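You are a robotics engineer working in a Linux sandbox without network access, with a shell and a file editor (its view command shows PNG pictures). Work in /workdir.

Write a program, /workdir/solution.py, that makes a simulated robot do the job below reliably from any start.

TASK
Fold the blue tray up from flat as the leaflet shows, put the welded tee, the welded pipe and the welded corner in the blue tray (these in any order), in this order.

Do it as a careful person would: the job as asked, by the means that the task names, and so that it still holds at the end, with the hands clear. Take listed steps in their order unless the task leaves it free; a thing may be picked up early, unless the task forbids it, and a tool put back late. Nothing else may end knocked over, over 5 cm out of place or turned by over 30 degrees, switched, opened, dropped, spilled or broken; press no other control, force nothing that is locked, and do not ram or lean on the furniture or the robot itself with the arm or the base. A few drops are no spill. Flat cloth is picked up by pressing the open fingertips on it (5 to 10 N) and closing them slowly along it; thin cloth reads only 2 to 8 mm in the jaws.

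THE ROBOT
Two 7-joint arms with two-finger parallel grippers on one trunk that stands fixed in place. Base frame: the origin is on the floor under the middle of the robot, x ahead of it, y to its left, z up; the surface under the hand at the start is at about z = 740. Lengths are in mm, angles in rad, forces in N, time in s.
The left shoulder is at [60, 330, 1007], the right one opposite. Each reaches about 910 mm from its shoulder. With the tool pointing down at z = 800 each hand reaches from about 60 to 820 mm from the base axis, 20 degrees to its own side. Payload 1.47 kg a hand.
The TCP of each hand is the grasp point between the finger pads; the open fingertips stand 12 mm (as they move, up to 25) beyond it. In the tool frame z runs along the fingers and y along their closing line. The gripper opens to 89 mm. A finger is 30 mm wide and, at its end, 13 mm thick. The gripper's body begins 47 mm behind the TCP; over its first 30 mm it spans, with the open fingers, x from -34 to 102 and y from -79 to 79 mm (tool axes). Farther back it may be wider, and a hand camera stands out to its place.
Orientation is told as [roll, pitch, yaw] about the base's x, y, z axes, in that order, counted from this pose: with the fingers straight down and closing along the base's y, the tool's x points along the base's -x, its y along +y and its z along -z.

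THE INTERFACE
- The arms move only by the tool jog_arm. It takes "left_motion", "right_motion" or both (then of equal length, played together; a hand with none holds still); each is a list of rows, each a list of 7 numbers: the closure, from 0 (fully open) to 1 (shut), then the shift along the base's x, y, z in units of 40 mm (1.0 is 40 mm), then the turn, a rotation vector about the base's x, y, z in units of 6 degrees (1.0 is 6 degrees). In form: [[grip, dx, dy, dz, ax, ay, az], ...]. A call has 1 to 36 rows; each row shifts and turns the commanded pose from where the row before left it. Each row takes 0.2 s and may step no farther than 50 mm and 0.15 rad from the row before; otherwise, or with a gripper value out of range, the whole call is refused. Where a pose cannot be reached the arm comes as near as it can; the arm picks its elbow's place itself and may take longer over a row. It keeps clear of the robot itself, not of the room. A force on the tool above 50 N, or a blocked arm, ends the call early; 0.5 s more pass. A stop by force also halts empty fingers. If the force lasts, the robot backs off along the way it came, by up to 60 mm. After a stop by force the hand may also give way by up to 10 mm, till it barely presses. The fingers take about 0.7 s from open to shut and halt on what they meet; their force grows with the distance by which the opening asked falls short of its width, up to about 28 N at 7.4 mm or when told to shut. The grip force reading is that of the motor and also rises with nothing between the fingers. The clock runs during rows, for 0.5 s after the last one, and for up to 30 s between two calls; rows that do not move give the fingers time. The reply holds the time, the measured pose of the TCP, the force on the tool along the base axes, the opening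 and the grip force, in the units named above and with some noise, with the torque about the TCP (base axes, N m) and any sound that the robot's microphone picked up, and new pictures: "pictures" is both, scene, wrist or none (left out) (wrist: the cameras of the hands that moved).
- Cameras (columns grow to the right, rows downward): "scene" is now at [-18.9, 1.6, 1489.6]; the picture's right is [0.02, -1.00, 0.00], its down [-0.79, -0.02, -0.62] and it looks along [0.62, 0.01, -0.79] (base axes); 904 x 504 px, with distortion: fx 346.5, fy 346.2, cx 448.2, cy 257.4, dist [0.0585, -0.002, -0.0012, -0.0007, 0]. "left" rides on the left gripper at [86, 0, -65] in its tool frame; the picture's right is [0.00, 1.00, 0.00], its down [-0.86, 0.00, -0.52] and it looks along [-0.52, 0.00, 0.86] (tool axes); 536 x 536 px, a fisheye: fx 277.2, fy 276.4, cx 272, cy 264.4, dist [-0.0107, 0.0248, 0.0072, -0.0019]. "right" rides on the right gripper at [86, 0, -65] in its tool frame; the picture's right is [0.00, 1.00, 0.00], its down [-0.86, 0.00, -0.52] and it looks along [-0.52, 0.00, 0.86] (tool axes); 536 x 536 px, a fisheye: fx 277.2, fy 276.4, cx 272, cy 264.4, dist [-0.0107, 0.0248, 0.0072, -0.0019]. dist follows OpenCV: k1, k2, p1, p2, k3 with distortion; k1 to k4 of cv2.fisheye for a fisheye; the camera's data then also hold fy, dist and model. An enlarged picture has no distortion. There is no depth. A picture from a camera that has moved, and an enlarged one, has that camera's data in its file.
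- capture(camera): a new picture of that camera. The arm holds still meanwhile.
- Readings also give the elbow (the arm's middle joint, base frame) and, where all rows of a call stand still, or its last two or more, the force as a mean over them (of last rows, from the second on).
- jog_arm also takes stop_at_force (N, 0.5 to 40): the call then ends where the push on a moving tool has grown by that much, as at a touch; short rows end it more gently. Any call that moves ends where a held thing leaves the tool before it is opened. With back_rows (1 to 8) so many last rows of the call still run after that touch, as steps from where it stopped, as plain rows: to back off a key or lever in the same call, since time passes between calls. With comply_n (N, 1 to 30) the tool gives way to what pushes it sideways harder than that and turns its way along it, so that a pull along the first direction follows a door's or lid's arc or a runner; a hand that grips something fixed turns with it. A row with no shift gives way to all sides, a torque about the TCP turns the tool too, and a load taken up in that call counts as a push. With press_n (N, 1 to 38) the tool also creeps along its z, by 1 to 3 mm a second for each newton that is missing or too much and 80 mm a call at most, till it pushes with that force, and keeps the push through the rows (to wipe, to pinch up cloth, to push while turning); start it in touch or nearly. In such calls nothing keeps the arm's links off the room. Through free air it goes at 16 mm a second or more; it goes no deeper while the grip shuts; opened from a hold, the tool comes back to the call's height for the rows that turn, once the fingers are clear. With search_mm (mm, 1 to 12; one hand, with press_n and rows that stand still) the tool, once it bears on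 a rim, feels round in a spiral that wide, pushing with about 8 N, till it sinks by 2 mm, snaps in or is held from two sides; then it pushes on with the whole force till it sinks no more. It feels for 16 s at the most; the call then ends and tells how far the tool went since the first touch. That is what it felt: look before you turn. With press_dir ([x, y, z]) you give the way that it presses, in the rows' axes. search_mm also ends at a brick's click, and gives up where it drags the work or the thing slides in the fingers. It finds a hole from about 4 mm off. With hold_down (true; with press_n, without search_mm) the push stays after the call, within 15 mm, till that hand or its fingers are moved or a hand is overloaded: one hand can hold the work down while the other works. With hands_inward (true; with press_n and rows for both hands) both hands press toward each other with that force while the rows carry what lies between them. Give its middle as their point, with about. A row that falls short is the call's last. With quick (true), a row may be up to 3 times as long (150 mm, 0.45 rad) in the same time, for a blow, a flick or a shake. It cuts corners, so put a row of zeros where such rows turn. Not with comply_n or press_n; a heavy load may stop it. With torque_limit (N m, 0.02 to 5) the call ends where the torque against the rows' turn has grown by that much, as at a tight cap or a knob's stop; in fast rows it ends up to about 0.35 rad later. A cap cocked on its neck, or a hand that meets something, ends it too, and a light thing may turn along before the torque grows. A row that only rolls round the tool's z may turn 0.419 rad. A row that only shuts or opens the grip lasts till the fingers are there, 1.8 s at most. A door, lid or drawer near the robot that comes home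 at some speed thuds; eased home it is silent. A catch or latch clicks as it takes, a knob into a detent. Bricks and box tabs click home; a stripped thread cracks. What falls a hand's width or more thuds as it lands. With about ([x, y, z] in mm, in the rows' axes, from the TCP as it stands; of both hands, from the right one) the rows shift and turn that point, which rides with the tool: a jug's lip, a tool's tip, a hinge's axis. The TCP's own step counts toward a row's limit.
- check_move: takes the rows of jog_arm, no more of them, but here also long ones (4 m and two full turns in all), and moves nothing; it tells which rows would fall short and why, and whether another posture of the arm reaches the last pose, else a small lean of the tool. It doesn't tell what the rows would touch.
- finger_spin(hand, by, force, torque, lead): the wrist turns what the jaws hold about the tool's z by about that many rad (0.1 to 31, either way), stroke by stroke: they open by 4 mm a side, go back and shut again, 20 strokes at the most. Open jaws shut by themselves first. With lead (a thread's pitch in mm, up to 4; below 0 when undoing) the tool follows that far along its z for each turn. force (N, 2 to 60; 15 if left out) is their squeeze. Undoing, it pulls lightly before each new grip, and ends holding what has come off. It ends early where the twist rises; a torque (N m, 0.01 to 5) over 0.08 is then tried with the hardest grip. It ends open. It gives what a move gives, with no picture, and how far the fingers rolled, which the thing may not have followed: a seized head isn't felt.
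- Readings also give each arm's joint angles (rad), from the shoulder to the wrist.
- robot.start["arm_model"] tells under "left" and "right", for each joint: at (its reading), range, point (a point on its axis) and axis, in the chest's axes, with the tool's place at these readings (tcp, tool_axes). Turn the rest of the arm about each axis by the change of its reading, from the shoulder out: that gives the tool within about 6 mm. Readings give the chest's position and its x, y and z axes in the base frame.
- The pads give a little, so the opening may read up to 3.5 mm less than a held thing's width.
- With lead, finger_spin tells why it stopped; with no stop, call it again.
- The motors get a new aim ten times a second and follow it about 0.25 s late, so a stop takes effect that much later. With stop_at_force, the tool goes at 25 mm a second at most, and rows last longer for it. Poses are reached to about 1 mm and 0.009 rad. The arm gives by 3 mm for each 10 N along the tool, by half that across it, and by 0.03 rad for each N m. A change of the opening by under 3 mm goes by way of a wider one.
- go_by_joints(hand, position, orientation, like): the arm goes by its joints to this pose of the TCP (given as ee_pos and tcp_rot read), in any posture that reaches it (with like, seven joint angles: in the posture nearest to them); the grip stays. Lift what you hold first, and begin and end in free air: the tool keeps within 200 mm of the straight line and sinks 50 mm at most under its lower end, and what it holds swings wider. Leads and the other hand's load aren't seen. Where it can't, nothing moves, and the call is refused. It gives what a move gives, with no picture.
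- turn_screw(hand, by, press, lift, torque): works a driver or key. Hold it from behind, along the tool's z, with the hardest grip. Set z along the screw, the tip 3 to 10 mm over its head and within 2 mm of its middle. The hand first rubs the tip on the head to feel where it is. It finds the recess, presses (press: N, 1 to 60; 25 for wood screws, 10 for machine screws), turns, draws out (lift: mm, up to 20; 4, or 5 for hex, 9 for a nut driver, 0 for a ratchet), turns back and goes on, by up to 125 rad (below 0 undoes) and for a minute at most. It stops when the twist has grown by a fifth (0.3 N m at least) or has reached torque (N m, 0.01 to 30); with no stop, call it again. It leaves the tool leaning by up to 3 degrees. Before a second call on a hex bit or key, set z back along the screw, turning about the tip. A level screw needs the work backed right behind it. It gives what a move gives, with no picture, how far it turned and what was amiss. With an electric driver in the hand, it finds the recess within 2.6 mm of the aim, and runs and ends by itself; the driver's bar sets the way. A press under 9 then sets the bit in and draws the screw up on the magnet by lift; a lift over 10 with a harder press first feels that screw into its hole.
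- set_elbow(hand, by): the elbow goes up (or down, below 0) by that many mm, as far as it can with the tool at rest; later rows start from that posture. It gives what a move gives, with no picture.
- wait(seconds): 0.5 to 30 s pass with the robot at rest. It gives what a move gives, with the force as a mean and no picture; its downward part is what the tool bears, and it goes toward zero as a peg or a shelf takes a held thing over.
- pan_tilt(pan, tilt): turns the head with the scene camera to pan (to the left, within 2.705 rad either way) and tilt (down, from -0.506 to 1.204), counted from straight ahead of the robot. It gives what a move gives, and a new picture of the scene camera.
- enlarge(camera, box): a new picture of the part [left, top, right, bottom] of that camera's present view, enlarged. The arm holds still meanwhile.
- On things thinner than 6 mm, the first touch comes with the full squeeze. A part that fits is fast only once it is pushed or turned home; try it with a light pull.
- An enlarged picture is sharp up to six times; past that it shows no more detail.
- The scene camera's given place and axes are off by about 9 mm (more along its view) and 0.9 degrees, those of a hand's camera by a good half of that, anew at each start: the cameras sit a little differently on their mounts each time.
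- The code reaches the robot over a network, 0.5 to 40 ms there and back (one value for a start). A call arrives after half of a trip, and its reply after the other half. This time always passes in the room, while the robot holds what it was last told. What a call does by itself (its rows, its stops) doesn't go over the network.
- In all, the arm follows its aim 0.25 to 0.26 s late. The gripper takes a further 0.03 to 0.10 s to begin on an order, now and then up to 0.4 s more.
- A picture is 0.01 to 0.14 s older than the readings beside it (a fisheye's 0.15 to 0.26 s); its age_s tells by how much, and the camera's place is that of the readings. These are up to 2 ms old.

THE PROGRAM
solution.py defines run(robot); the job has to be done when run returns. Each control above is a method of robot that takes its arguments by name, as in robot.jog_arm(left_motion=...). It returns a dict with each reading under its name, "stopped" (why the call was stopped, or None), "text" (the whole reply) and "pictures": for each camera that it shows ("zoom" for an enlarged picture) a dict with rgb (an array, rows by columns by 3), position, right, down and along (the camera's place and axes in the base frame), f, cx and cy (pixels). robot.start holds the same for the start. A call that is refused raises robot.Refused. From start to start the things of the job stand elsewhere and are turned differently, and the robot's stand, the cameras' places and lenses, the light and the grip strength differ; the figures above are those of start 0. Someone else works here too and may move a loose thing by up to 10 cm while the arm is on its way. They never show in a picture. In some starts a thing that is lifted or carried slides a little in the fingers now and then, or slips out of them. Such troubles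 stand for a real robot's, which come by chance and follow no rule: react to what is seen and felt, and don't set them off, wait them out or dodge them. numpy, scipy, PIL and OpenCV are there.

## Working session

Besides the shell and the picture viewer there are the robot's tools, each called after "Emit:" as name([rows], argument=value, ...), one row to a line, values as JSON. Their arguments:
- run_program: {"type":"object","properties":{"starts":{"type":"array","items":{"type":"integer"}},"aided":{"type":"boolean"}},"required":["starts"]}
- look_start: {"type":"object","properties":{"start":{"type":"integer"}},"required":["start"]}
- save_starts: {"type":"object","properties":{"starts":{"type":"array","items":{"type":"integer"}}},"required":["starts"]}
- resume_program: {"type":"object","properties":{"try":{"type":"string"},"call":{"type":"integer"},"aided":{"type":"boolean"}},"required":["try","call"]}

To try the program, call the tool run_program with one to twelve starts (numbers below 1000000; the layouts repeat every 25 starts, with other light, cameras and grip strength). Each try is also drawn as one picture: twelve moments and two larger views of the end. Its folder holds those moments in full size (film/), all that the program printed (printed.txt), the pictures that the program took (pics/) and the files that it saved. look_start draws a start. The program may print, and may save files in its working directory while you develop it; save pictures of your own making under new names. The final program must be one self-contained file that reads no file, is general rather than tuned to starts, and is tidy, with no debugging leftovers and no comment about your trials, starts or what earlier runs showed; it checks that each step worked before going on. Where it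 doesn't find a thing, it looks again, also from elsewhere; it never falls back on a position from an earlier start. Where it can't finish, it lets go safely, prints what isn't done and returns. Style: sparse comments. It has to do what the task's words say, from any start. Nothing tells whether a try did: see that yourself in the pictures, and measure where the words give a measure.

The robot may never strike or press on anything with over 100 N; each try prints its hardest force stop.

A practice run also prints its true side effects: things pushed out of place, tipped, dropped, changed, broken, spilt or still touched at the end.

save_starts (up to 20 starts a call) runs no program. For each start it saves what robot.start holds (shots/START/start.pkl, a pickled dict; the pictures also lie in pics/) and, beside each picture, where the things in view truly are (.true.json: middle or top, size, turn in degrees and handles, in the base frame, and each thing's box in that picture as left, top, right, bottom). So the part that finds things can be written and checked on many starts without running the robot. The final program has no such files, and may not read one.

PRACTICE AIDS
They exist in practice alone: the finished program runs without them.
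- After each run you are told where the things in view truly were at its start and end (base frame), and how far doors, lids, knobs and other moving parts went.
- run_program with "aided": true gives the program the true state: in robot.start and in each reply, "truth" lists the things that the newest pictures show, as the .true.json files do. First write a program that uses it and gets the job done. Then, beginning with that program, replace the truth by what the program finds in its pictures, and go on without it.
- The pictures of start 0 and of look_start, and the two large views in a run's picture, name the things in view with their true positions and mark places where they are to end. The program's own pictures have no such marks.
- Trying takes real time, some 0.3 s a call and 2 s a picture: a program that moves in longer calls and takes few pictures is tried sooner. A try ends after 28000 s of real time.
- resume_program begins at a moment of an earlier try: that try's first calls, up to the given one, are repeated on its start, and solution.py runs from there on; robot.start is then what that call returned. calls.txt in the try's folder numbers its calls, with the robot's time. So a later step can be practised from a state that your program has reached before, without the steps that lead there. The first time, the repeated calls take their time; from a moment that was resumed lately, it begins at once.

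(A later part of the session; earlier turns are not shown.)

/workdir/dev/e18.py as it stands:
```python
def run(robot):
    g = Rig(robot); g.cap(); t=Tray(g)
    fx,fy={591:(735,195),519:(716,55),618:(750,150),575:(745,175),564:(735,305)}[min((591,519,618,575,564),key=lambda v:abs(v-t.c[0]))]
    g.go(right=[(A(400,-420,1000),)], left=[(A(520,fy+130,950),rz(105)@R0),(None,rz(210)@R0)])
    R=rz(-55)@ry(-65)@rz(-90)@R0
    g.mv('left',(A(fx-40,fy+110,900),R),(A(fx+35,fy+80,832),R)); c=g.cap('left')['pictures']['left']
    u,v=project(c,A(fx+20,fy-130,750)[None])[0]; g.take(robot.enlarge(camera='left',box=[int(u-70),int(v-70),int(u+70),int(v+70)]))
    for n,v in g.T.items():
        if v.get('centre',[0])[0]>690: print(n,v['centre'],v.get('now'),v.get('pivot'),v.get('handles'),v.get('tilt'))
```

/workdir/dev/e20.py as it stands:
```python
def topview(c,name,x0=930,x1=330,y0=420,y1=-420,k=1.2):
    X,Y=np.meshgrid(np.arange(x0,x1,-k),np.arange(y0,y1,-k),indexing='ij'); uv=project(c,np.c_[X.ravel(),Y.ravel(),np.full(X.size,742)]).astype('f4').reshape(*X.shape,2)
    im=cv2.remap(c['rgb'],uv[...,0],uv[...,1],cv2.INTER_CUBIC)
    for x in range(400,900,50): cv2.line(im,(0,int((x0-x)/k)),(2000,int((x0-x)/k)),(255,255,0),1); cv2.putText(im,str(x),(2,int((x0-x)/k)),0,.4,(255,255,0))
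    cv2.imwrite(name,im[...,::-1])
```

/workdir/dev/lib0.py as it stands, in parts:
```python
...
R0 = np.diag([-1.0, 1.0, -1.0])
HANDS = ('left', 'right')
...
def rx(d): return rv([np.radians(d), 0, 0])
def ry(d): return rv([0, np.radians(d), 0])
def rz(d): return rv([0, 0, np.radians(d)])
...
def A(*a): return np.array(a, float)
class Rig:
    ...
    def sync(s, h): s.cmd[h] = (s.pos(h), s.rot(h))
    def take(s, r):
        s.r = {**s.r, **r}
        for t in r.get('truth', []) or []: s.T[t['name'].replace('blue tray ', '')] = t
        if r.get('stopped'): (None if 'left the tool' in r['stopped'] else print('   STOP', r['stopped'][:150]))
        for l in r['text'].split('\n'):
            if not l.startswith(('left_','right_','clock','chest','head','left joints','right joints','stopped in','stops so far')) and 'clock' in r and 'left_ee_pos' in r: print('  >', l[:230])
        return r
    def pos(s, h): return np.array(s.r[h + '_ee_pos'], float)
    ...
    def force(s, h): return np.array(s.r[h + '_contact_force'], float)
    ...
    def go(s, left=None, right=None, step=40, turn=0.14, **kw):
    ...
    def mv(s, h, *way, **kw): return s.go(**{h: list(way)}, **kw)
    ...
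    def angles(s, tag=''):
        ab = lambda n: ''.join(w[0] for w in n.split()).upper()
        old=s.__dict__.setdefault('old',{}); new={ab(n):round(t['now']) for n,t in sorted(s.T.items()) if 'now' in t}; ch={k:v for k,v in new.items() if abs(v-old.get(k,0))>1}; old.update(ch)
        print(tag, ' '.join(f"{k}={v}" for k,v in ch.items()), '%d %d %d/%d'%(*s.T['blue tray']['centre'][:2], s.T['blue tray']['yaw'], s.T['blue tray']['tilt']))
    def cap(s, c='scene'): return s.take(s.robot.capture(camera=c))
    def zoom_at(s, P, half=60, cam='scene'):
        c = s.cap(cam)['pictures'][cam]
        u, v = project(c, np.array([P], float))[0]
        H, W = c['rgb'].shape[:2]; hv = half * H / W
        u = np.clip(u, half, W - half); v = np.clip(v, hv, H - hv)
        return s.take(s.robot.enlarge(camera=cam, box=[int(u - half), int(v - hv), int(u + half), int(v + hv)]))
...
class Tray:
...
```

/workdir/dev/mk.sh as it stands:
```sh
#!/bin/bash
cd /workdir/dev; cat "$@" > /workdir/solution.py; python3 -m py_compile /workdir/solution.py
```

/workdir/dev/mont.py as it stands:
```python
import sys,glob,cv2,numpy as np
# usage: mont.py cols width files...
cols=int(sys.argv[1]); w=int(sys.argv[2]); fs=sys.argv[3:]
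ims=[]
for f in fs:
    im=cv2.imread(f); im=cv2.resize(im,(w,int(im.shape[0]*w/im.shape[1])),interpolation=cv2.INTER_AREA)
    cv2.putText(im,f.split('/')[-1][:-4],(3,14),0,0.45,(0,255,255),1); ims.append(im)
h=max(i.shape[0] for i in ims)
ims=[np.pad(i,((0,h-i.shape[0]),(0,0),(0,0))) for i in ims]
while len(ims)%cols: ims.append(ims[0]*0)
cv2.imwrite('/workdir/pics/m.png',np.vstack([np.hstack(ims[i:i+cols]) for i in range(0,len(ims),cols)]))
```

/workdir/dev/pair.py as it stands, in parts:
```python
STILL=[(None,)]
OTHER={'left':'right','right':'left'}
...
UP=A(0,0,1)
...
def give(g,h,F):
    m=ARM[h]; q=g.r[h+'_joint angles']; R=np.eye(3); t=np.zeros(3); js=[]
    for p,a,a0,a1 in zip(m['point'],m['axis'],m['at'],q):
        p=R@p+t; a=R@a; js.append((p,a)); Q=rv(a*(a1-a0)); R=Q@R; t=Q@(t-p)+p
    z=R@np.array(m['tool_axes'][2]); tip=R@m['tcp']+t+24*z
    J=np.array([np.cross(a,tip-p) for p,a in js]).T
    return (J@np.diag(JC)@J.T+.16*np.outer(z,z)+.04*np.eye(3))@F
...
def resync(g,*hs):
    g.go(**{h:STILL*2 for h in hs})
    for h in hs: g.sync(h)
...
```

View /workdir/pics/m.png

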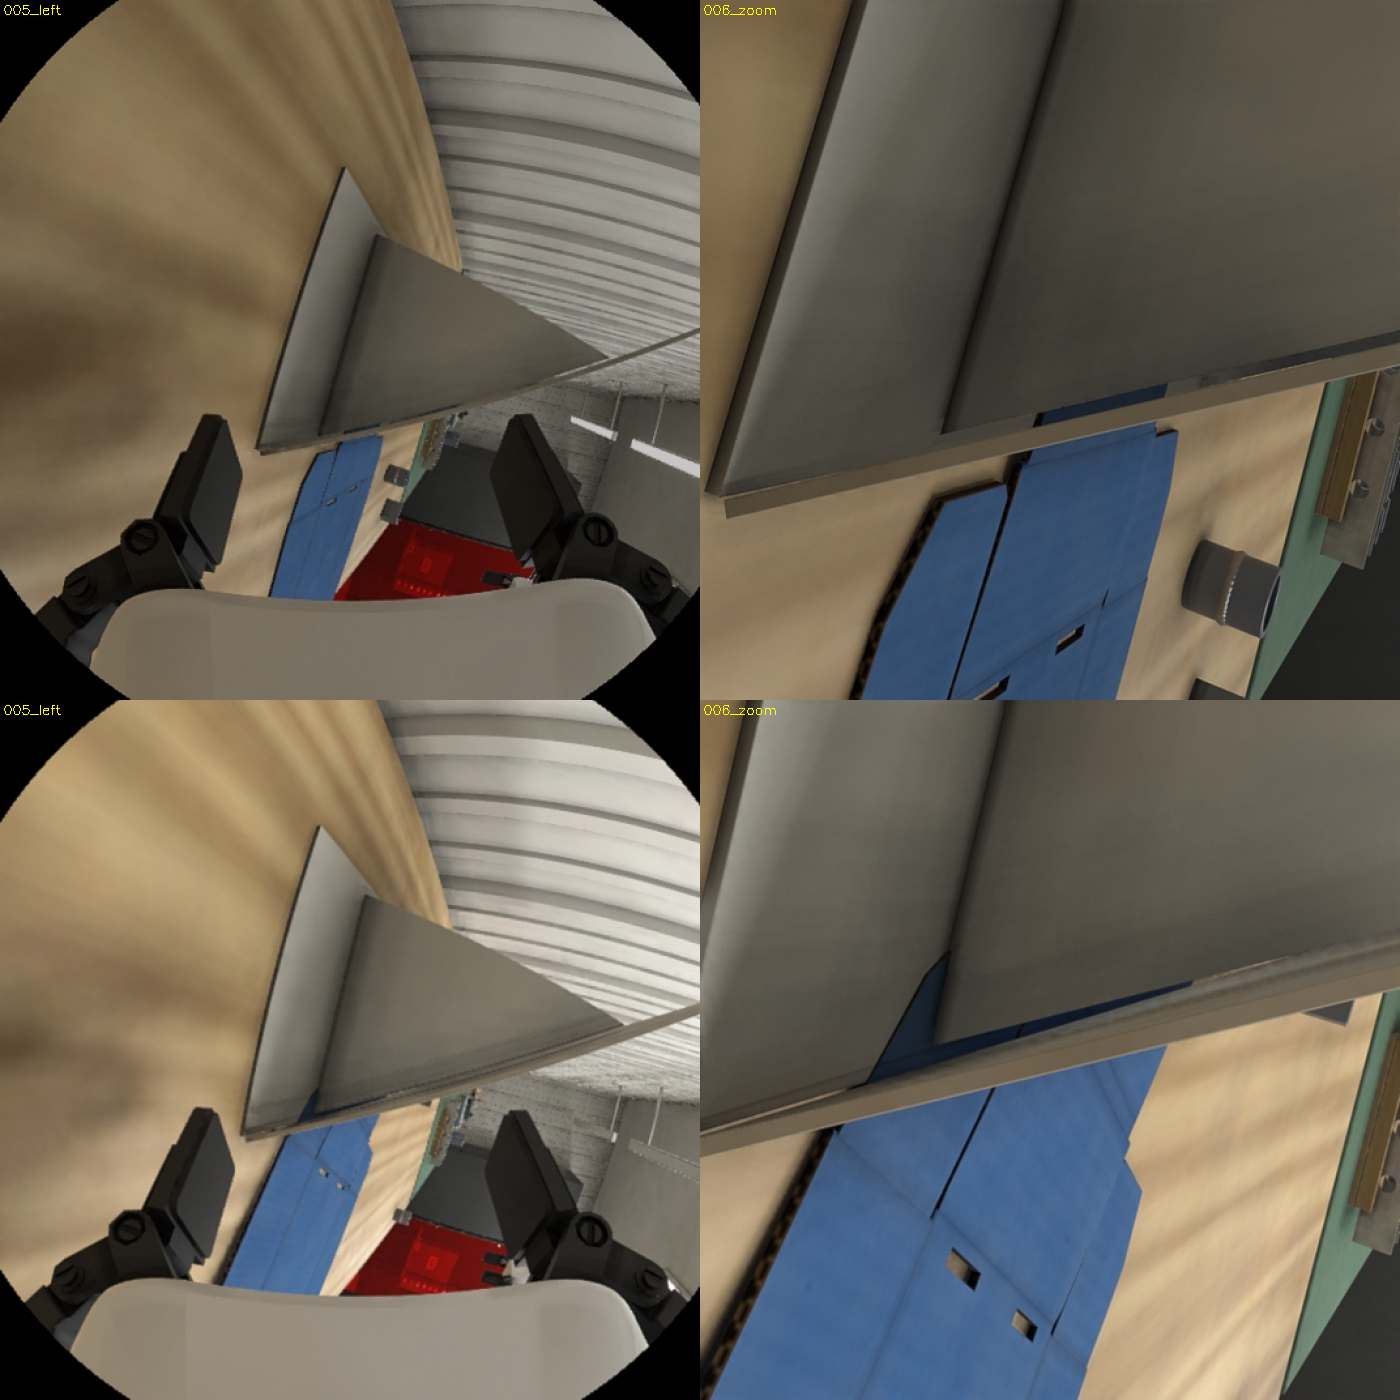

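```bash
cd /workdir; python3 -c "import mujoco" 2>&1 | tail -1; cat > dev/e19.py <<'E'
def tug(g,hook,H,n,foot,nrm,limit=40,far=120):
    fence=OTHER[hook]; e=1 if hook=='left' else -1
    yaw=lambda v: np.degrees(np.arctan2(v[1],v[0]))
    R=rz(yaw(n))@ry(-20)@R0; Rr=rz(yaw(nrm))@rx(22*e)@ry(-15)@R0
    Q=lambda x,z: (foot+nrm*x+UP*z-Rr@A(-15,0,24.5),Rr,1)
    u=foot-H; u/=np.linalg.norm(u)
    P=lambda d,z: H-(n if d<3 else u)*d+UP*z-R@A(15,0,24.5)
    g.mv(fence,Q(-40,150),Q(-20,25)); g.mv(hook,(P(-8,100),R,1),(P(-8,20),)); resync(g,*HANDS)
    g.go(**{hook:[(P(-8,8),),(P(-8,1),)]+STILL*2,fence:[Q(0,18)]},step=3)
    F=A(0,0,0); d=-6; slow=0
    while d<far:
        r=g.mv(hook,(P(d,0)-give(g,hook,A(*F[:2],4+.2*np.hypot(*F[:2])))*UP,),*STILL*2,step=2); g.cap(hook); F=g.force(hook)
        if d>0 and int(d)%2==0: g.angles(f'{d} z {g.pos(hook)[2]-P(0,0)[2]:.1f} {F} {g.force(fence)} {g.pos(fence)[:2]}')
        if r['stopped']: break
        if np.linalg.norm(F)>limit:
            slow+=1; g.take(g.robot.wait(seconds=3))
            if slow>2: break
        else: d+=3 if d<9 else 5
    g.sync(hook); g.mv(hook,(g.pos(hook)+u*6,),(g.pos(hook)+u*6+UP*20,),step=5); g.mv(hook,(g.cmd[hook][0]+UP*120,)); g.sync(fence); g.mv(fence,(g.pos(fence)-nrm*20,),(g.pos(fence)-nrm*20+UP*120,))
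    g.go(left=[(A(400,450,1000),R0)],right=[(A(400,-450,1000),R0)])
    c=g.zoom_at(A(620,0,740),200)['pictures']['zoom']; g.angles('end'); topview(c,f'top{int(g.r["clock"]):03d}.png')
def run(robot):
    g = Rig(robot)
    g.go(left=[(A(430,300,950),R0)],right=[(A(400,-400,950),R0)]); g.cap(); t=Tray(g)
    if t.c[0]<540:
        for k in range(2):
            t=Tray(g); ax=t.R[:,1]*np.sign(t.R[0,1]); sd=rz(90)@ax; e=(1,-1)[k]
            tug(g,('right','left')[k],t.c-ax*101+sd*35.5*e,ax,A(697,-150,740)+rz(-4)@A(0,125*e,0),rz(-4)@A(1,0,0),far=70)
    else:
        tug(g,'right',t(-65,135,0),t.R[:,0],A(748,95,740),A(1,0,0),far=70)
E
dev/mk.sh lib0.py clear.py pair.py ends.py e20.py e19.py
```

```text
(no output)
```

Emit:
run_program(starts=[0,3], aided=true)

```text
start 0: the program crashed; ended at 5 s after 3 calls; force stops 0; side effects: none; picture: runs/045_start0/film.png
truly, at the start (base frame, mm): blue tray middle [618.0, -36.0, 743.0], turned 74.0 degrees; welded tee middle [564.0, 298.0, 758.0], turned 31.0 degrees; blue tray inside top [614.0, -35.0, 744.0], turned 74.0 degrees; welded pipe middle [548.0, -401.0, 760.0], turned -156.0 degrees; welded corner middle [609.0, -439.0, 758.0], turned -97.0 degrees; blue tray right back ear middle [562.0, 120.0, 742.0], turned to 0.4 degrees (shut 90.0, open 0.0); blue tray back wall middle [524.0, -9.0, 742.0], turned to 0.0 degrees (shut 90.0, open 0.0); blue tray right outer wall middle [656.0, 99.0, 742.0], turned to 0.2 degrees (shut 90.0, open 0.0); blue tray right wall top middle [666.0, 133.0, 742.0], turned to 0.0 degrees (shut 90.0, open 0.0); blue tray left back ear middle [488.0, -139.0, 743.0], turned to -0.0 degrees (shut 90.0, open 0.0); blue tray right inner wall middle [675.0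, 166.0, 742.0], turned to 0.0 degrees (shut 90.0, open 0.0); blue tray left inner wall middle [561.0, -237.0, 744.0], turned to -0.0 degrees (shut 90.0, open 0.0); blue tray left outer wall middle [580.0, -171.0, 744.0], turned to -0.3 degrees (shut 90.0, open 0.0); blue tray right front ear middle [748.0, 68.0, 743.0], turned to 1.5 degrees (shut 90.0, open 0.0); blue tray left wall top middle [571.0, -204.0, 744.0], turned to -0.0 degrees (shut 90.0, open 0.0); blue tray front wall middle [713.0, -62.0, 743.0], turned to 0.3 degrees (shut 90.0, open 0.0)
truly, at the end (base frame, mm): blue tray middle [618.0, -36.0, 743.0], turned 74.0 degrees; welded tee middle [564.0, 298.0, 758.0], turned 31.0 degrees; blue tray inside top [614.0, -35.0, 744.0], turned 74.0 degrees; welded pipe middle [548.0, -401.0, 760.0], turned -156.0 degrees; welded corner middle [609.0, -439.0, 758.0], turned -97.0 degrees; blue tray right front ear middle [748.0, 68.0, 743.0], turned to 1.5 degrees (shut 90.0, open 0.0); blue tray right outer wall middle [656.0, 99.0, 742.0], turned to 0.2 degrees (shut 90.0, open 0.0); blue tray right wall top middle [666.0, 133.0, 742.0], turned to 0.0 degrees (shut 90.0, open 0.0); blue tray right inner wall middle [675.0, 166.0, 742.0], turned to 0.0 degrees (shut 90.0, open 0.0); blue tray right back ear middle [562.0, 120.0, 742.0], turned to 0.4 degrees (shut 90.0, open 0.0); blue tray front wall middle [713.0, -62.0, 743.0], turned to 0.3 degrees (shut 90.0, open 0.0); blue tray back wall middle [524.0, -9.0, 742.0], turned to 0.0 degrees (shut 90.0, open 0.0); leaflet middle [849.0, -95.0, 873.0], turned -89.0 degrees; blue tray left front ear middle [675.0, -192.0, 744.0], turned to -0.0 degrees (shut 90.0, open 0.0); blue tray left outer wall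 middle [580.0, -171.0, 744.0], turned to -0.3 degrees (shut 90.0, open 0.0); blue tray left inner wall middle [561.0, -237.0, 744.0], turned to -0.0 degrees (shut 90.0, open 0.0)
truly, parts that move: blue tray right back ear turns from 90 (shut) to 0 (open) degrees: 0.4 at the start, 0.4 to 0.4 on the way, 0.4 at the end; blue tray back wall turns from 90 (shut) to 0 (open) degrees: 0 at the start, 0 to 0 on the way, 0 at the end; blue tray right outer wall turns from 90 (shut) to 0 (open) degrees: 0.2 at the start, 0.2 to 0.2 on the way, 0.2 at the end; blue tray right wall top turns from 90 (shut) to 0 (open) degrees: 0 at the start, 0 to 0 on the way, 0 at the end; blue tray left back ear turns from 90 (shut) to 0 (open) degrees: -0 at the start, -0 to -0 on the way, -0 at the end; blue tray right inner wall turns from 90 (shut) to 0 (open) degrees: 0 at the start, 0 to 0 on the way, 0 at the end; blue tray left inner wall turns from 90 (shut) to 0 (open) degrees: -0 at the start, -0 to -0 on the way, -0 at the end; blue tray left outer wall turns from 90 (shut) to 0 (open) degrees: -0.3 at the start, -0.3 to -0.3 on the way, -0.3 at the end
   !! hand gap 0
Traceback (most recent call last):
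  File "solution.py", line 384, in run
    tug(g,'right',t(-65,135,0),t.R[:,0],A(748,95,740),A(1,0,0),far=70)
    ~~~^^^^^^^^^^^^^^^^^^^^^^^^^^^^^^^^^^^^^^^^^^^^^^^^^^^^^^^^^^^^^^^
  File "solution.py", line 362, in tug
    g.mv(fence,Q(-40,150),Q(-20,25)); g.mv(hook,(P(-8,100),R,1),(P(-8,20),)); resync(g,*HANDS)
                                      ~~~~^^^^^^^^^^^^^^^^^^^^^^^^^^^^^^^^^^
  File "solution.py", line 66, in mv
    def mv(s, h, *way, **kw): return s.go(**{h: list(way)}, **kw)
                                     ~~~~^^^^^^^^^^^^^^^^^^^^^^^^
  File "solution.py", line 290, in _go3
    r=_go2(s,**kw)
  File "solution.py", line 130, in _go
    if worst<3: raise RuntimeError('hands would meet')
                ^^^^^^^^^^^^^^^^^^^^^^^^^^^^^^^^^^^^^^
RuntimeError: hands would meet

start 3: the program ran to its end; ended at 102 s after 95 calls; force stops 0; side effects: none; picture: runs/045_start3/film.png
truly, at the start (base frame, mm): blue tray middle [519.0, -134.0, 742.0], turned -4.0 degrees; welded tee middle [482.0, 81.0, 758.0], turned -62.0 degrees; blue tray inside top [520.0, -130.0, 743.0], turned -4.0 degrees; welded pipe middle [589.0, -378.0, 760.0], turned -43.0 degrees; welded corner middle [481.0, -468.0, 758.0], turned -128.0 degrees; blue tray left back ear middle [391.0, -28.0, 742.0], turned to 0.1 degrees (shut 90.0, open 0.0); blue tray back wall middle [526.0, -36.0, 741.0], turned to -0.0 degrees (shut 90.0, open 0.0); blue tray left outer wall middle [380.0, -124.0, 741.0], turned to -0.2 degrees (shut 90.0, open 0.0); blue tray left wall top middle [345.0, -122.0, 741.0], turned to -0.1 degrees (shut 90.0, open 0.0); blue tray right back ear middle [660.0, -47.0, 742.0], turned to 0.7 degrees (shut 90.0, open 0.0); blue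 tray left inner wall middle [311.0, -119.0, 741.0], turned to -0.1 degrees (shut 90.0, open 0.0); blue tray left front ear middle [378.0, -221.0, 742.0], turned to -0.1 degrees (shut 90.0, open 0.0); blue tray right outer wall middle [659.0, -144.0, 743.0], turned to 1.9 degrees (shut 90.0, open 0.0); blue tray front wall middle [513.0, -232.0, 742.0], turned to 0.1 degrees (shut 90.0, open 0.0); blue tray right wall top middle [694.0, -146.0, 744.0], turned to 0.1 degrees (shut 90.0, open 0.0); leaflet middle [792.0, -156.0, 873.0], turned -94.0 degrees
truly, at the end (base frame, mm): blue tray middle [520.0, -139.0, 742.0], turned -6.0 degrees; welded tee middle [482.0, 81.0, 758.0], turned -62.0 degrees; blue tray inside top [521.0, -135.0, 743.0], turned -6.0 degrees; welded pipe middle [589.0, -378.0, 760.0], turned -43.0 degrees; welded corner middle [481.0, -468.0, 758.0], turned -128.0 degrees; blue tray left front ear middle [377.0, -222.0, 742.0], turned to 0.1 degrees (shut 90.0, open 0.0); blue tray front wall middle [511.0, -236.0, 742.0], turned to 0.2 degrees (shut 90.0, open 0.0); blue tray right front ear middle [645.0, -248.0, 742.0], turned to 1.2 degrees (shut 90.0, open 0.0); blue tray left outer wall middle [381.0, -125.0, 742.0], turned to -1.0 degrees (shut 90.0, open 0.0); blue tray left wall top middle [346.0, -122.0, 741.0], turned to -1.6 degrees (shut 90.0, open 0.0); blue tray left inner wall middle [312.0, -118.0, 740.0], turned to -0.0 degrees (shut 90.0, open 0.0)
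truly, parts that move: blue tray left back ear turns from 90 (shut) to 0 (open) degrees: 0.1 at the start, -0 to 0.1 on the way, 0.1 at the end; blue tray back wall turns from 90 (shut) to 0 (open) degrees: -0 at the start, -0 to 0.1 on the way, 0.1 at the end; blue tray left outer wall turns from 90 (shut) to 0 (open) degrees: -0.2 at the start, -8.8 to 0.1 on the way, -1 at the end; blue tray left wall top turns from 90 (shut) to 0 (open) degrees: -0.1 at the start, -1.8 to -0.1 on the way, -1.6 at the end; blue tray right back ear turns from 90 (shut) to 0 (open) degrees: 0.7 at the start, 0.7 to 0.9 on the way, 0.9 at the end; blue tray left inner wall turns from 90 (shut) to 0 (open) degrees: -0.1 at the start, -0.1 to -0 on the way, -0 at the end; blue tray left front ear turns from 90 (shut) to 0 (open) degrees: -0.1 at the start, -0.1 to 0.2 on the way, 0.1 at the end; blue tray right outer wall turns from 90 (shut) to 0 (open) degrees: 1.9 at the start, 0 to 3.7 on the way, 0.9 at the end
6 z 1.1 [2.8 1.  2.9] [-2.2 -0.1  0.8] [684.5 -15.5] ROW=4 RWT=13 518 -133 -4/0
14 z 1.2 [10.6  1.8  5.9] [-7.2  0.4  1.6] [681.8 -17. ] ROW=2 514 -134 -4/0
24 z 1.2 [17.2  2.3  7.6] [-12.1  -1.3   1.3] [677.  -20.3]  507 -136 -5/0
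34 z 1.5 [24.2  4.1  7.1] [-20.   -1.9   4.5] [672.4 -23.9] ROW=0 500 -139 -5/0
44 z 1.8 [32.8  5.5 12.2] [-25.2  -2.4   5.8] [669.1 -26.7]  496 -140 -6/0
54 z 2.0 [42.1  7.1 13.8] [-32.3  -3.1   8.6] [664.3 -30.5]  489 -142 -6/0
54 z 2.0 [39.7  7.1 15.2] [-32.5  -2.7   8.7] [664.  -30.5]  489 -142 -6/0
54 z 2.0 [38.9  6.3 15.5] [-32.3  -2.5  10.4] [664.  -30.5]  488 -143 -7/0
  > right hand out of reach, approached as far as the arm can: row 3 (row 3: the arm would meet the robot's body; short by 6.0 mm and 0.0 rad)
end ROW=3 507 -128 -9/0
6 z 2.4 [ 6.2 -0.6 10.7] [-4.2  0.8  3.6] [ 666.6 -281.3] ROW=0 RWT=16 519 -138 -6/0
14 z 2.5 [ 4.8 -3.   8.7] [-3.6  1.   3.2] [ 666.5 -281.3]  519 -138 -6/0
24 z 2.3 [ 5.3 -3.  10.6] [-3.9  0.8  4.2] [ 666.5 -281.3]  519 -138 -6/0
34 z 2.2 [ 5.5 -1.8 11.7] [-4.2  0.4  3.1] [ 666.5 -281.3]  519 -138 -6/0
44 z 1.5 [ 3.8 -2.8  8.8] [-3.6  1.   4.5] [ 666.5 -281.3] LOW=-3 518 -138 -6/0
54 z 0.0 [ 1.2 -0.6  7.7] [-4.9  0.7  3.4] [ 666.5 -281.2] LOW=-9 518 -138 -6/1
64 z -0.6 [ 0.4 -0.7  3.3] [-3.9  1.3  3.6] [ 666.6 -281.2]  518 -138 -6/1
  > left hand out of reach, approached as far as the arm can: row 2 (row 2: the arm would meet the other arm; short by 11.0 mm and 0.0 rad)
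end LOW=-1 LWT=-2 520 -139 -6/0
```

Emit:
resume_program(try="045_start3", call=1, aided=true)

```text
start 3: the program ran to its end; ended at 87 s after 70 calls; force stops 1, the hardest at 50 N; side effects: none; picture: runs/046_start3/film.png
truly, at the start (base frame, mm): blue tray middle [519.0, -134.0, 742.0], turned -4.0 degrees; welded tee middle [482.0, 81.0, 758.0], turned -62.0 degrees; blue tray inside top [520.0, -130.0, 743.0], turned -4.0 degrees; welded pipe middle [589.0, -378.0, 760.0], turned -43.0 degrees; welded corner middle [481.0, -468.0, 758.0], turned -128.0 degrees; blue tray left back ear middle [391.0, -28.0, 742.0], turned to 0.1 degrees (shut 90.0, open 0.0); blue tray back wall middle [526.0, -36.0, 741.0], turned to -0.0 degrees (shut 90.0, open 0.0); blue tray left outer wall middle [380.0, -124.0, 741.0], turned to -0.2 degrees (shut 90.0, open 0.0); blue tray left wall top middle [345.0, -122.0, 741.0], turned to -0.1 degrees (shut 90.0, open 0.0); blue tray right back ear middle [660.0, -47.0, 742.0], turned to 0.7 degrees (shut 90.0, open 0.0); blue tray left inner wall middle [311.0, -119.0, 741.0], turned to -0.1 degrees (shut 90.0, open 0.0); blue tray left front ear middle [378.0, -221.0, 742.0], turned to -0.1 degrees (shut 90.0, open 0.0); blue tray right outer wall middle [659.0, -144.0, 743.0], turned to 1.9 degrees (shut 90.0, open 0.0); blue tray front wall middle [513.0, -232.0, 742.0], turned to 0.1 degrees (shut 90.0, open 0.0); blue tray right wall top middle [694.0, -146.0, 744.0], turned to 0.1 degrees (shut 90.0, open 0.0); leaflet middle [792.0, -156.0, 873.0], turned -94.0 degrees
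truly, at the end (base frame, mm): blue tray middle [509.0, -128.0, 742.0], turned -1.0 degrees; welded tee middle [482.0, 81.0, 758.0], turned -62.0 degrees; blue tray inside top [509.0, -124.0, 743.0], turned -1.0 degrees; welded pipe middle [589.0, -378.0, 760.0], turned -43.0 degrees; welded corner middle [481.0, -468.0, 758.0], turned -128.0 degrees; blue tray left front ear middle [373.0, -223.0, 742.0], turned to 0.2 degrees (shut 90.0, open 0.0); blue tray front wall middle [508.0, -226.0, 742.0], turned to 0.2 degrees (shut 90.0, open 0.0); blue tray left outer wall middle [369.0, -126.0, 741.0], turned to -1.4 degrees (shut 90.0, open 0.0); blue tray right front ear middle [642.0, -227.0, 742.0], turned to 0.3 degrees (shut 90.0, open 0.0); blue tray left wall top middle [334.0, -126.0, 741.0], turned to -0.2 degrees (shut 90.0, open 0.0); blue tray left inner wall middle [300.0, -125.0, 740.0], turned to -0.1 degrees (shut 90.0, open 0.0)
truly, parts that move: blue tray left back ear turns from 90 (shut) to 0 (open) degrees: 0.1 at the start, -0 to 0.2 on the way, 0.1 at the end; blue tray back wall turns from 90 (shut) to 0 (open) degrees: -0 at the start, -0 to 0.2 on the way, 0 at the end; blue tray left outer wall turns from 90 (shut) to 0 (open) degrees: -0.2 at the start, -1.6 to 0 on the way, -1.4 at the end; blue tray left wall top turns from 90 (shut) to 0 (open) degrees: -0.1 at the start, -0.3 to -0.1 on the way, -0.2 at the end; blue tray right back ear turns from 90 (shut) to 0 (open) degrees: 0.7 at the start, 0.7 to 1.2 on the way, 1.2 at the end; blue tray left inner wall turns from 90 (shut) to 0 (open) degrees: -0.1 at the start, -0.1 to -0.1 on the way, -0.1 at the end; blue tray left front ear turns from 90 (shut) to 0 (open) degrees: -0.1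 at the start, -0.1 to 0.4 on the way, 0.2 at the end; blue tray right outer wall turns from 90 (shut) to 0 (open) degrees: 1.9 at the start, 0.2 to 4.1 on the way, 2.3 at the end
   STOP stopped in row 3 (right hand): the force on the tool passed its limit at 50 N (the readings are from after the stop); the commanded pose is now the me
end ROW=2 526 -132 -3/0
  > left hand out of reach, approached as far as the arm can: row 16 (row 16: the arm would meet the other arm; short by 24.0 mm and 0.017 rad)
6 z 0.9 [ 2.1 -0.5  5.4] [ 0.3 -0.4  0.8] [ 667.2 -280.4] ROW=4 RWT=10 525 -132 -3/0
14 z 0.9 [ 1.8 -0.1  5.2] [-0.4  0.6  0.3] [ 667.2 -280.4]  519 -129 -3/0
24 z 1.4 [ 8.1 -3.1  2.6] [-5.2  2.   1.5] [ 665.5 -279.5] RWT=13 514 -127 -3/0
34 z 1.4 [15.2 -5.   7.1] [-10.7   3.2   1.4] [ 663.1 -277.6] ROW=1 510 -125 -3/0
44 z 1.8 [22.  -9.   9.4] [-16.6   5.2   3.4] [ 661.1 -275.8] RWT=15 507 -123 -3/0
54 z 2.0 [ 29.6 -13.6  11.7] [-22.8   7.2   7.5] [ 658.8 -273.5]  504 -121 -3/0
64 z 2.2 [ 38.  -14.9  15.4] [-30.    8.8   9.8] [ 656.5 -271.1]  501 -118 -3/0
64 z 2.2 [ 35.2 -13.5  19.4] [-30.    8.9   9.7] [ 656.3 -271. ]  500 -118 -2/0
64 z 2.2 [ 35.4 -12.9  17.4] [-30.    9.2  10. ] [ 656.3 -271. ]  500 -118 -2/0
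  > left hand out of reach, approached as far as the arm can: row 3 (row 3: the arm would meet the other arm; short by 31.0 mm and 0.0 rad)
end RWT=13 509 -128 -1/0
```

```bash
cd /workdir; sed -i "s/u-70),int(v-70),int(u+70),int(v+70)/u-45),int(v-45),int(u+45),int(v+45)/; s/A(fx+20,fy-130,750)/A(fx-8,fy-130,748)/; s/A(fx+35,fy+80,832)/A(fx+10,fy+80,832)/" dev/e18.py; dev/mk.sh lib0.py clear.py pair.py ends.py e18.py; tail -2 runs/046_start3/calls.txt
```

```text
70 87.2 s capture
71 87.2 s enlarge
```

Emit:
resume_program(try="046_start3", call=69, aided=true)

```text
start 3: the program ran to its end; ended at 96 s after 7 calls; force stops 1, the hardest at 50 N; side effects: none; picture: runs/047_start3/film.png
truly, at the start (base frame, mm): blue tray middle [519.0, -134.0, 742.0], turned -4.0 degrees; welded tee middle [482.0, 81.0, 758.0], turned -62.0 degrees; blue tray inside top [520.0, -130.0, 743.0], turned -4.0 degrees; welded pipe middle [589.0, -378.0, 760.0], turned -43.0 degrees; welded corner middle [481.0, -468.0, 758.0], turned -128.0 degrees; blue tray left back ear middle [391.0, -28.0, 742.0], turned to 0.1 degrees (shut 90.0, open 0.0); blue tray back wall middle [526.0, -36.0, 741.0], turned to -0.0 degrees (shut 90.0, open 0.0); blue tray left outer wall middle [380.0, -124.0, 741.0], turned to -0.2 degrees (shut 90.0, open 0.0); blue tray left wall top middle [345.0, -122.0, 741.0], turned to -0.1 degrees (shut 90.0, open 0.0); blue tray right back ear middle [660.0, -47.0, 742.0], turned to 0.7 degrees (shut 90.0, open 0.0); blue tray left inner wall middle [311.0, -119.0, 741.0], turned to -0.1 degrees (shut 90.0, open 0.0); blue tray left front ear middle [378.0, -221.0, 742.0], turned to -0.1 degrees (shut 90.0, open 0.0);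 blue tray right outer wall middle [659.0, -144.0, 743.0], turned to 1.9 degrees (shut 90.0, open 0.0); blue tray front wall middle [513.0, -232.0, 742.0], turned to 0.1 degrees (shut 90.0, open 0.0); blue tray right wall top middle [694.0, -146.0, 744.0], turned to 0.1 degrees (shut 90.0, open 0.0); leaflet middle [792.0, -156.0, 873.0], turned -94.0 degrees
truly, at the end (base frame, mm): blue tray middle [509.0, -129.0, 742.0], turned -1.0 degrees; welded tee middle [482.0, 81.0, 758.0], turned -62.0 degrees; blue tray inside top [509.0, -125.0, 743.0], turned -1.0 degrees; welded pipe middle [589.0, -378.0, 760.0], turned -43.0 degrees; welded corner middle [481.0, -468.0, 758.0], turned -128.0 degrees; blue tray right back ear middle [645.0, -34.0, 742.0], turned to 1.2 degrees (shut 90.0, open 0.0); leaflet middle [782.0, -136.0, 874.0], turned -91.0 degrees; blue tray right inner wall middle [715.0, -131.0, 757.0], turned to 6.8 degrees (shut 90.0, open 0.0); blue tray right wall top middle [683.0, -131.0, 745.0], turned to 12.7 degrees (shut 90.0, open 0.0); blue tray back wall middle [510.0, -31.0, 742.0], turned to 0.1 degrees (shut 90.0, open 0.0); blue tray right outer wall middle [649.0, -131.0, 743.0], turned to 2.2 degrees (shut 90.0, open 0.0); blue tray left front ear middle [373.0, -224.0, 742.0], turned to 0.2 degrees (shut 90.0, open 0.0); blue tray front wall middle [507.0, -227.0, 742.0], turned to 0.2 degrees (shut 90.0, open 0.0); blue tray right front ear middle [642.0, -227.0, 742.0], turned to 0.3 degrees (shut 90.0, open 0.0); blue tray left outer wall middle [369.0, -127.0, 741.0], turned to -1.4 degrees (shut 90.0, open 0.0); blue tray left wall top middle [334.0, -126.0, 741.0], turned to -0.2 degrees (shut 90.0, open 0.0)
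truly, parts that move: blue tray left back ear turns from 90 (shut) to 0 (open) degrees: 0.1 at the start, -0 to 0.2 on the way, 0.1 at the end; blue tray back wall turns from 90 (shut) to 0 (open) degrees: -0 at the start, -0 to 0.2 on the way, 0.1 at the end; blue tray left outer wall turns from 90 (shut) to 0 (open) degrees: -0.2 at the start, -2 to 0 on the way, -1.4 at the end; blue tray left wall top turns from 90 (shut) to 0 (open) degrees: -0.1 at the start, -0.3 to -0.1 on the way, -0.2 at the end; blue tray right back ear turns from 90 (shut) to 0 (open) degrees: 0.7 at the start, 0.7 to 1.2 on the way, 1.2 at the end; blue tray left inner wall turns from 90 (shut) to 0 (open) degrees: -0.1 at the start, -0.1 to -0.1 on the way, -0.1 at the end; blue tray left front ear turns from 90 (shut) to 0 (open) degrees: -0.1 at the start, -0.1 to 0.4 on the way, 0.2 at the end; blue tray right outer wall turns from 90 (shut) to 0 (open) degrees: 1.9 at the start, 0.2 to 4.1 on the way, 2.2 at the end
leaflet [782.0, -136.0, 874.0] None None None 1
right inner wall [715.0, -131.0, 757.0] 6.8 [687.0, -131.0, 745.0] [[737.0, -132.0, 765.0]] None
```

```bash
cd /workdir; python3 dev/mont.py 2 700 $(ls runs/047_start3/pics/*.png | tail -2)
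```

```text
(no output)
```

View /workdir/pics/m.png

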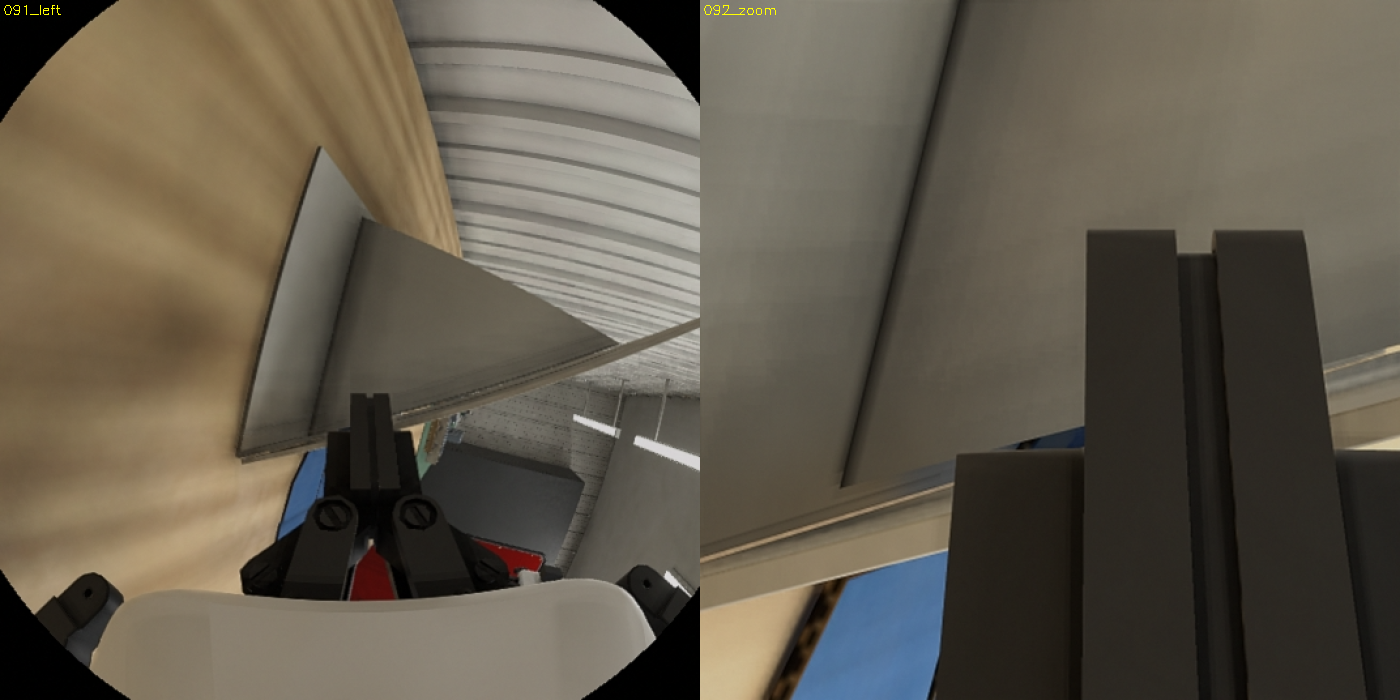

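```bash
cd /workdir; cat > dev/e21.py <<'E'
def run(robot):
    g = Rig(robot)
    g.go(left=[(A(430,400,950),R0)],right=[(A(400,-400,950),R0)]); c=g.zoom_at(A(620,50,740),200)['pictures']['zoom']; topview(c,'top.png')
    for n,v in g.T.items():
        if v.get('centre',[0])[0]>660: print(n,v['centre'],v.get('now'),v.get('pivot'),v.get('handles'),v.get('yaw'))
E
dev/mk.sh lib0.py clear.py pair.py ends.py e20.py e21.py; python3 - <<'E'
import json,glob
for s in (0,4,9,2,10,11):
  seen={}
  for f in glob.glob(f'/workdir/shots/{s}/pics/*.true.json'):
    for t in json.load(open(f))['things']:
        if t['name'].startswith(('blue','leaf')) and 'centre' in t: seen[t['name'].replace('blue tray ','')]=(t['centre'],t.get('now',t.get('tilt')))
  print(s,{k:v for k,v in seen.items() if v[0][0]>660 or k=='blue tray'})
E
```

```text
0 {'blue tray': ([618.0, -36.0, 743.0], 0), 'right wall top': ([666.0, 133.0, 742.0], 0.0), 'right inner wall': ([675.0, 166.0, 742.0], 0.0), 'right front ear': ([748.0, 68.0, 743.0], 1.5), 'front wall': ([713.0, -62.0, 743.0], 0.3)}
4 {'blue tray': ([575.0, 10.0, 743.0], 1), 'left outer wall': ([681.0, -82.0, 744.0], 1.1), 'left wall top': ([707.0, -105.0, 744.0], 0.2), 'left inner wall': ([733.0, -127.0, 745.0], 0.1)}
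9 {'blue tray': ([564.0, 167.0, 742.0], 1), 'left outer wall': ([661.0, 268.0, 744.0], 2.7), 'left wall top': ([685.0, 293.0, 745.0], -0.6), 'left inner wall': ([709.0, 318.0, 746.0], -1.3)}
2 {'blue tray': ([664.0, 166.0, 741.0], 0), 'right outer wall': ([675.0, 26.0, 741.0], 0.0), 'right wall top': ([677.0, -9.0, 741.0], 0.0), 'right inner wall': ([680.0, -43.0, 741.0], 0.0), 'back wall': ([762.0, 173.0, 741.0], 0.0), 'left back ear': ([750.0, 307.0, 741.0], 0.0)}
10 {'blue tray': ([578.0, 138.0, 741.0], 0), 'back wall': ([673.0, 114.0, 741.0], 0.0), 'left back ear': ([705.0, 245.0, 741.0], 0.0)}
11 {'blue tray': ([574.0, 167.0, 741.0], 0), 'front wall': ([661.0, 120.0, 741.0], 0.0)}
```

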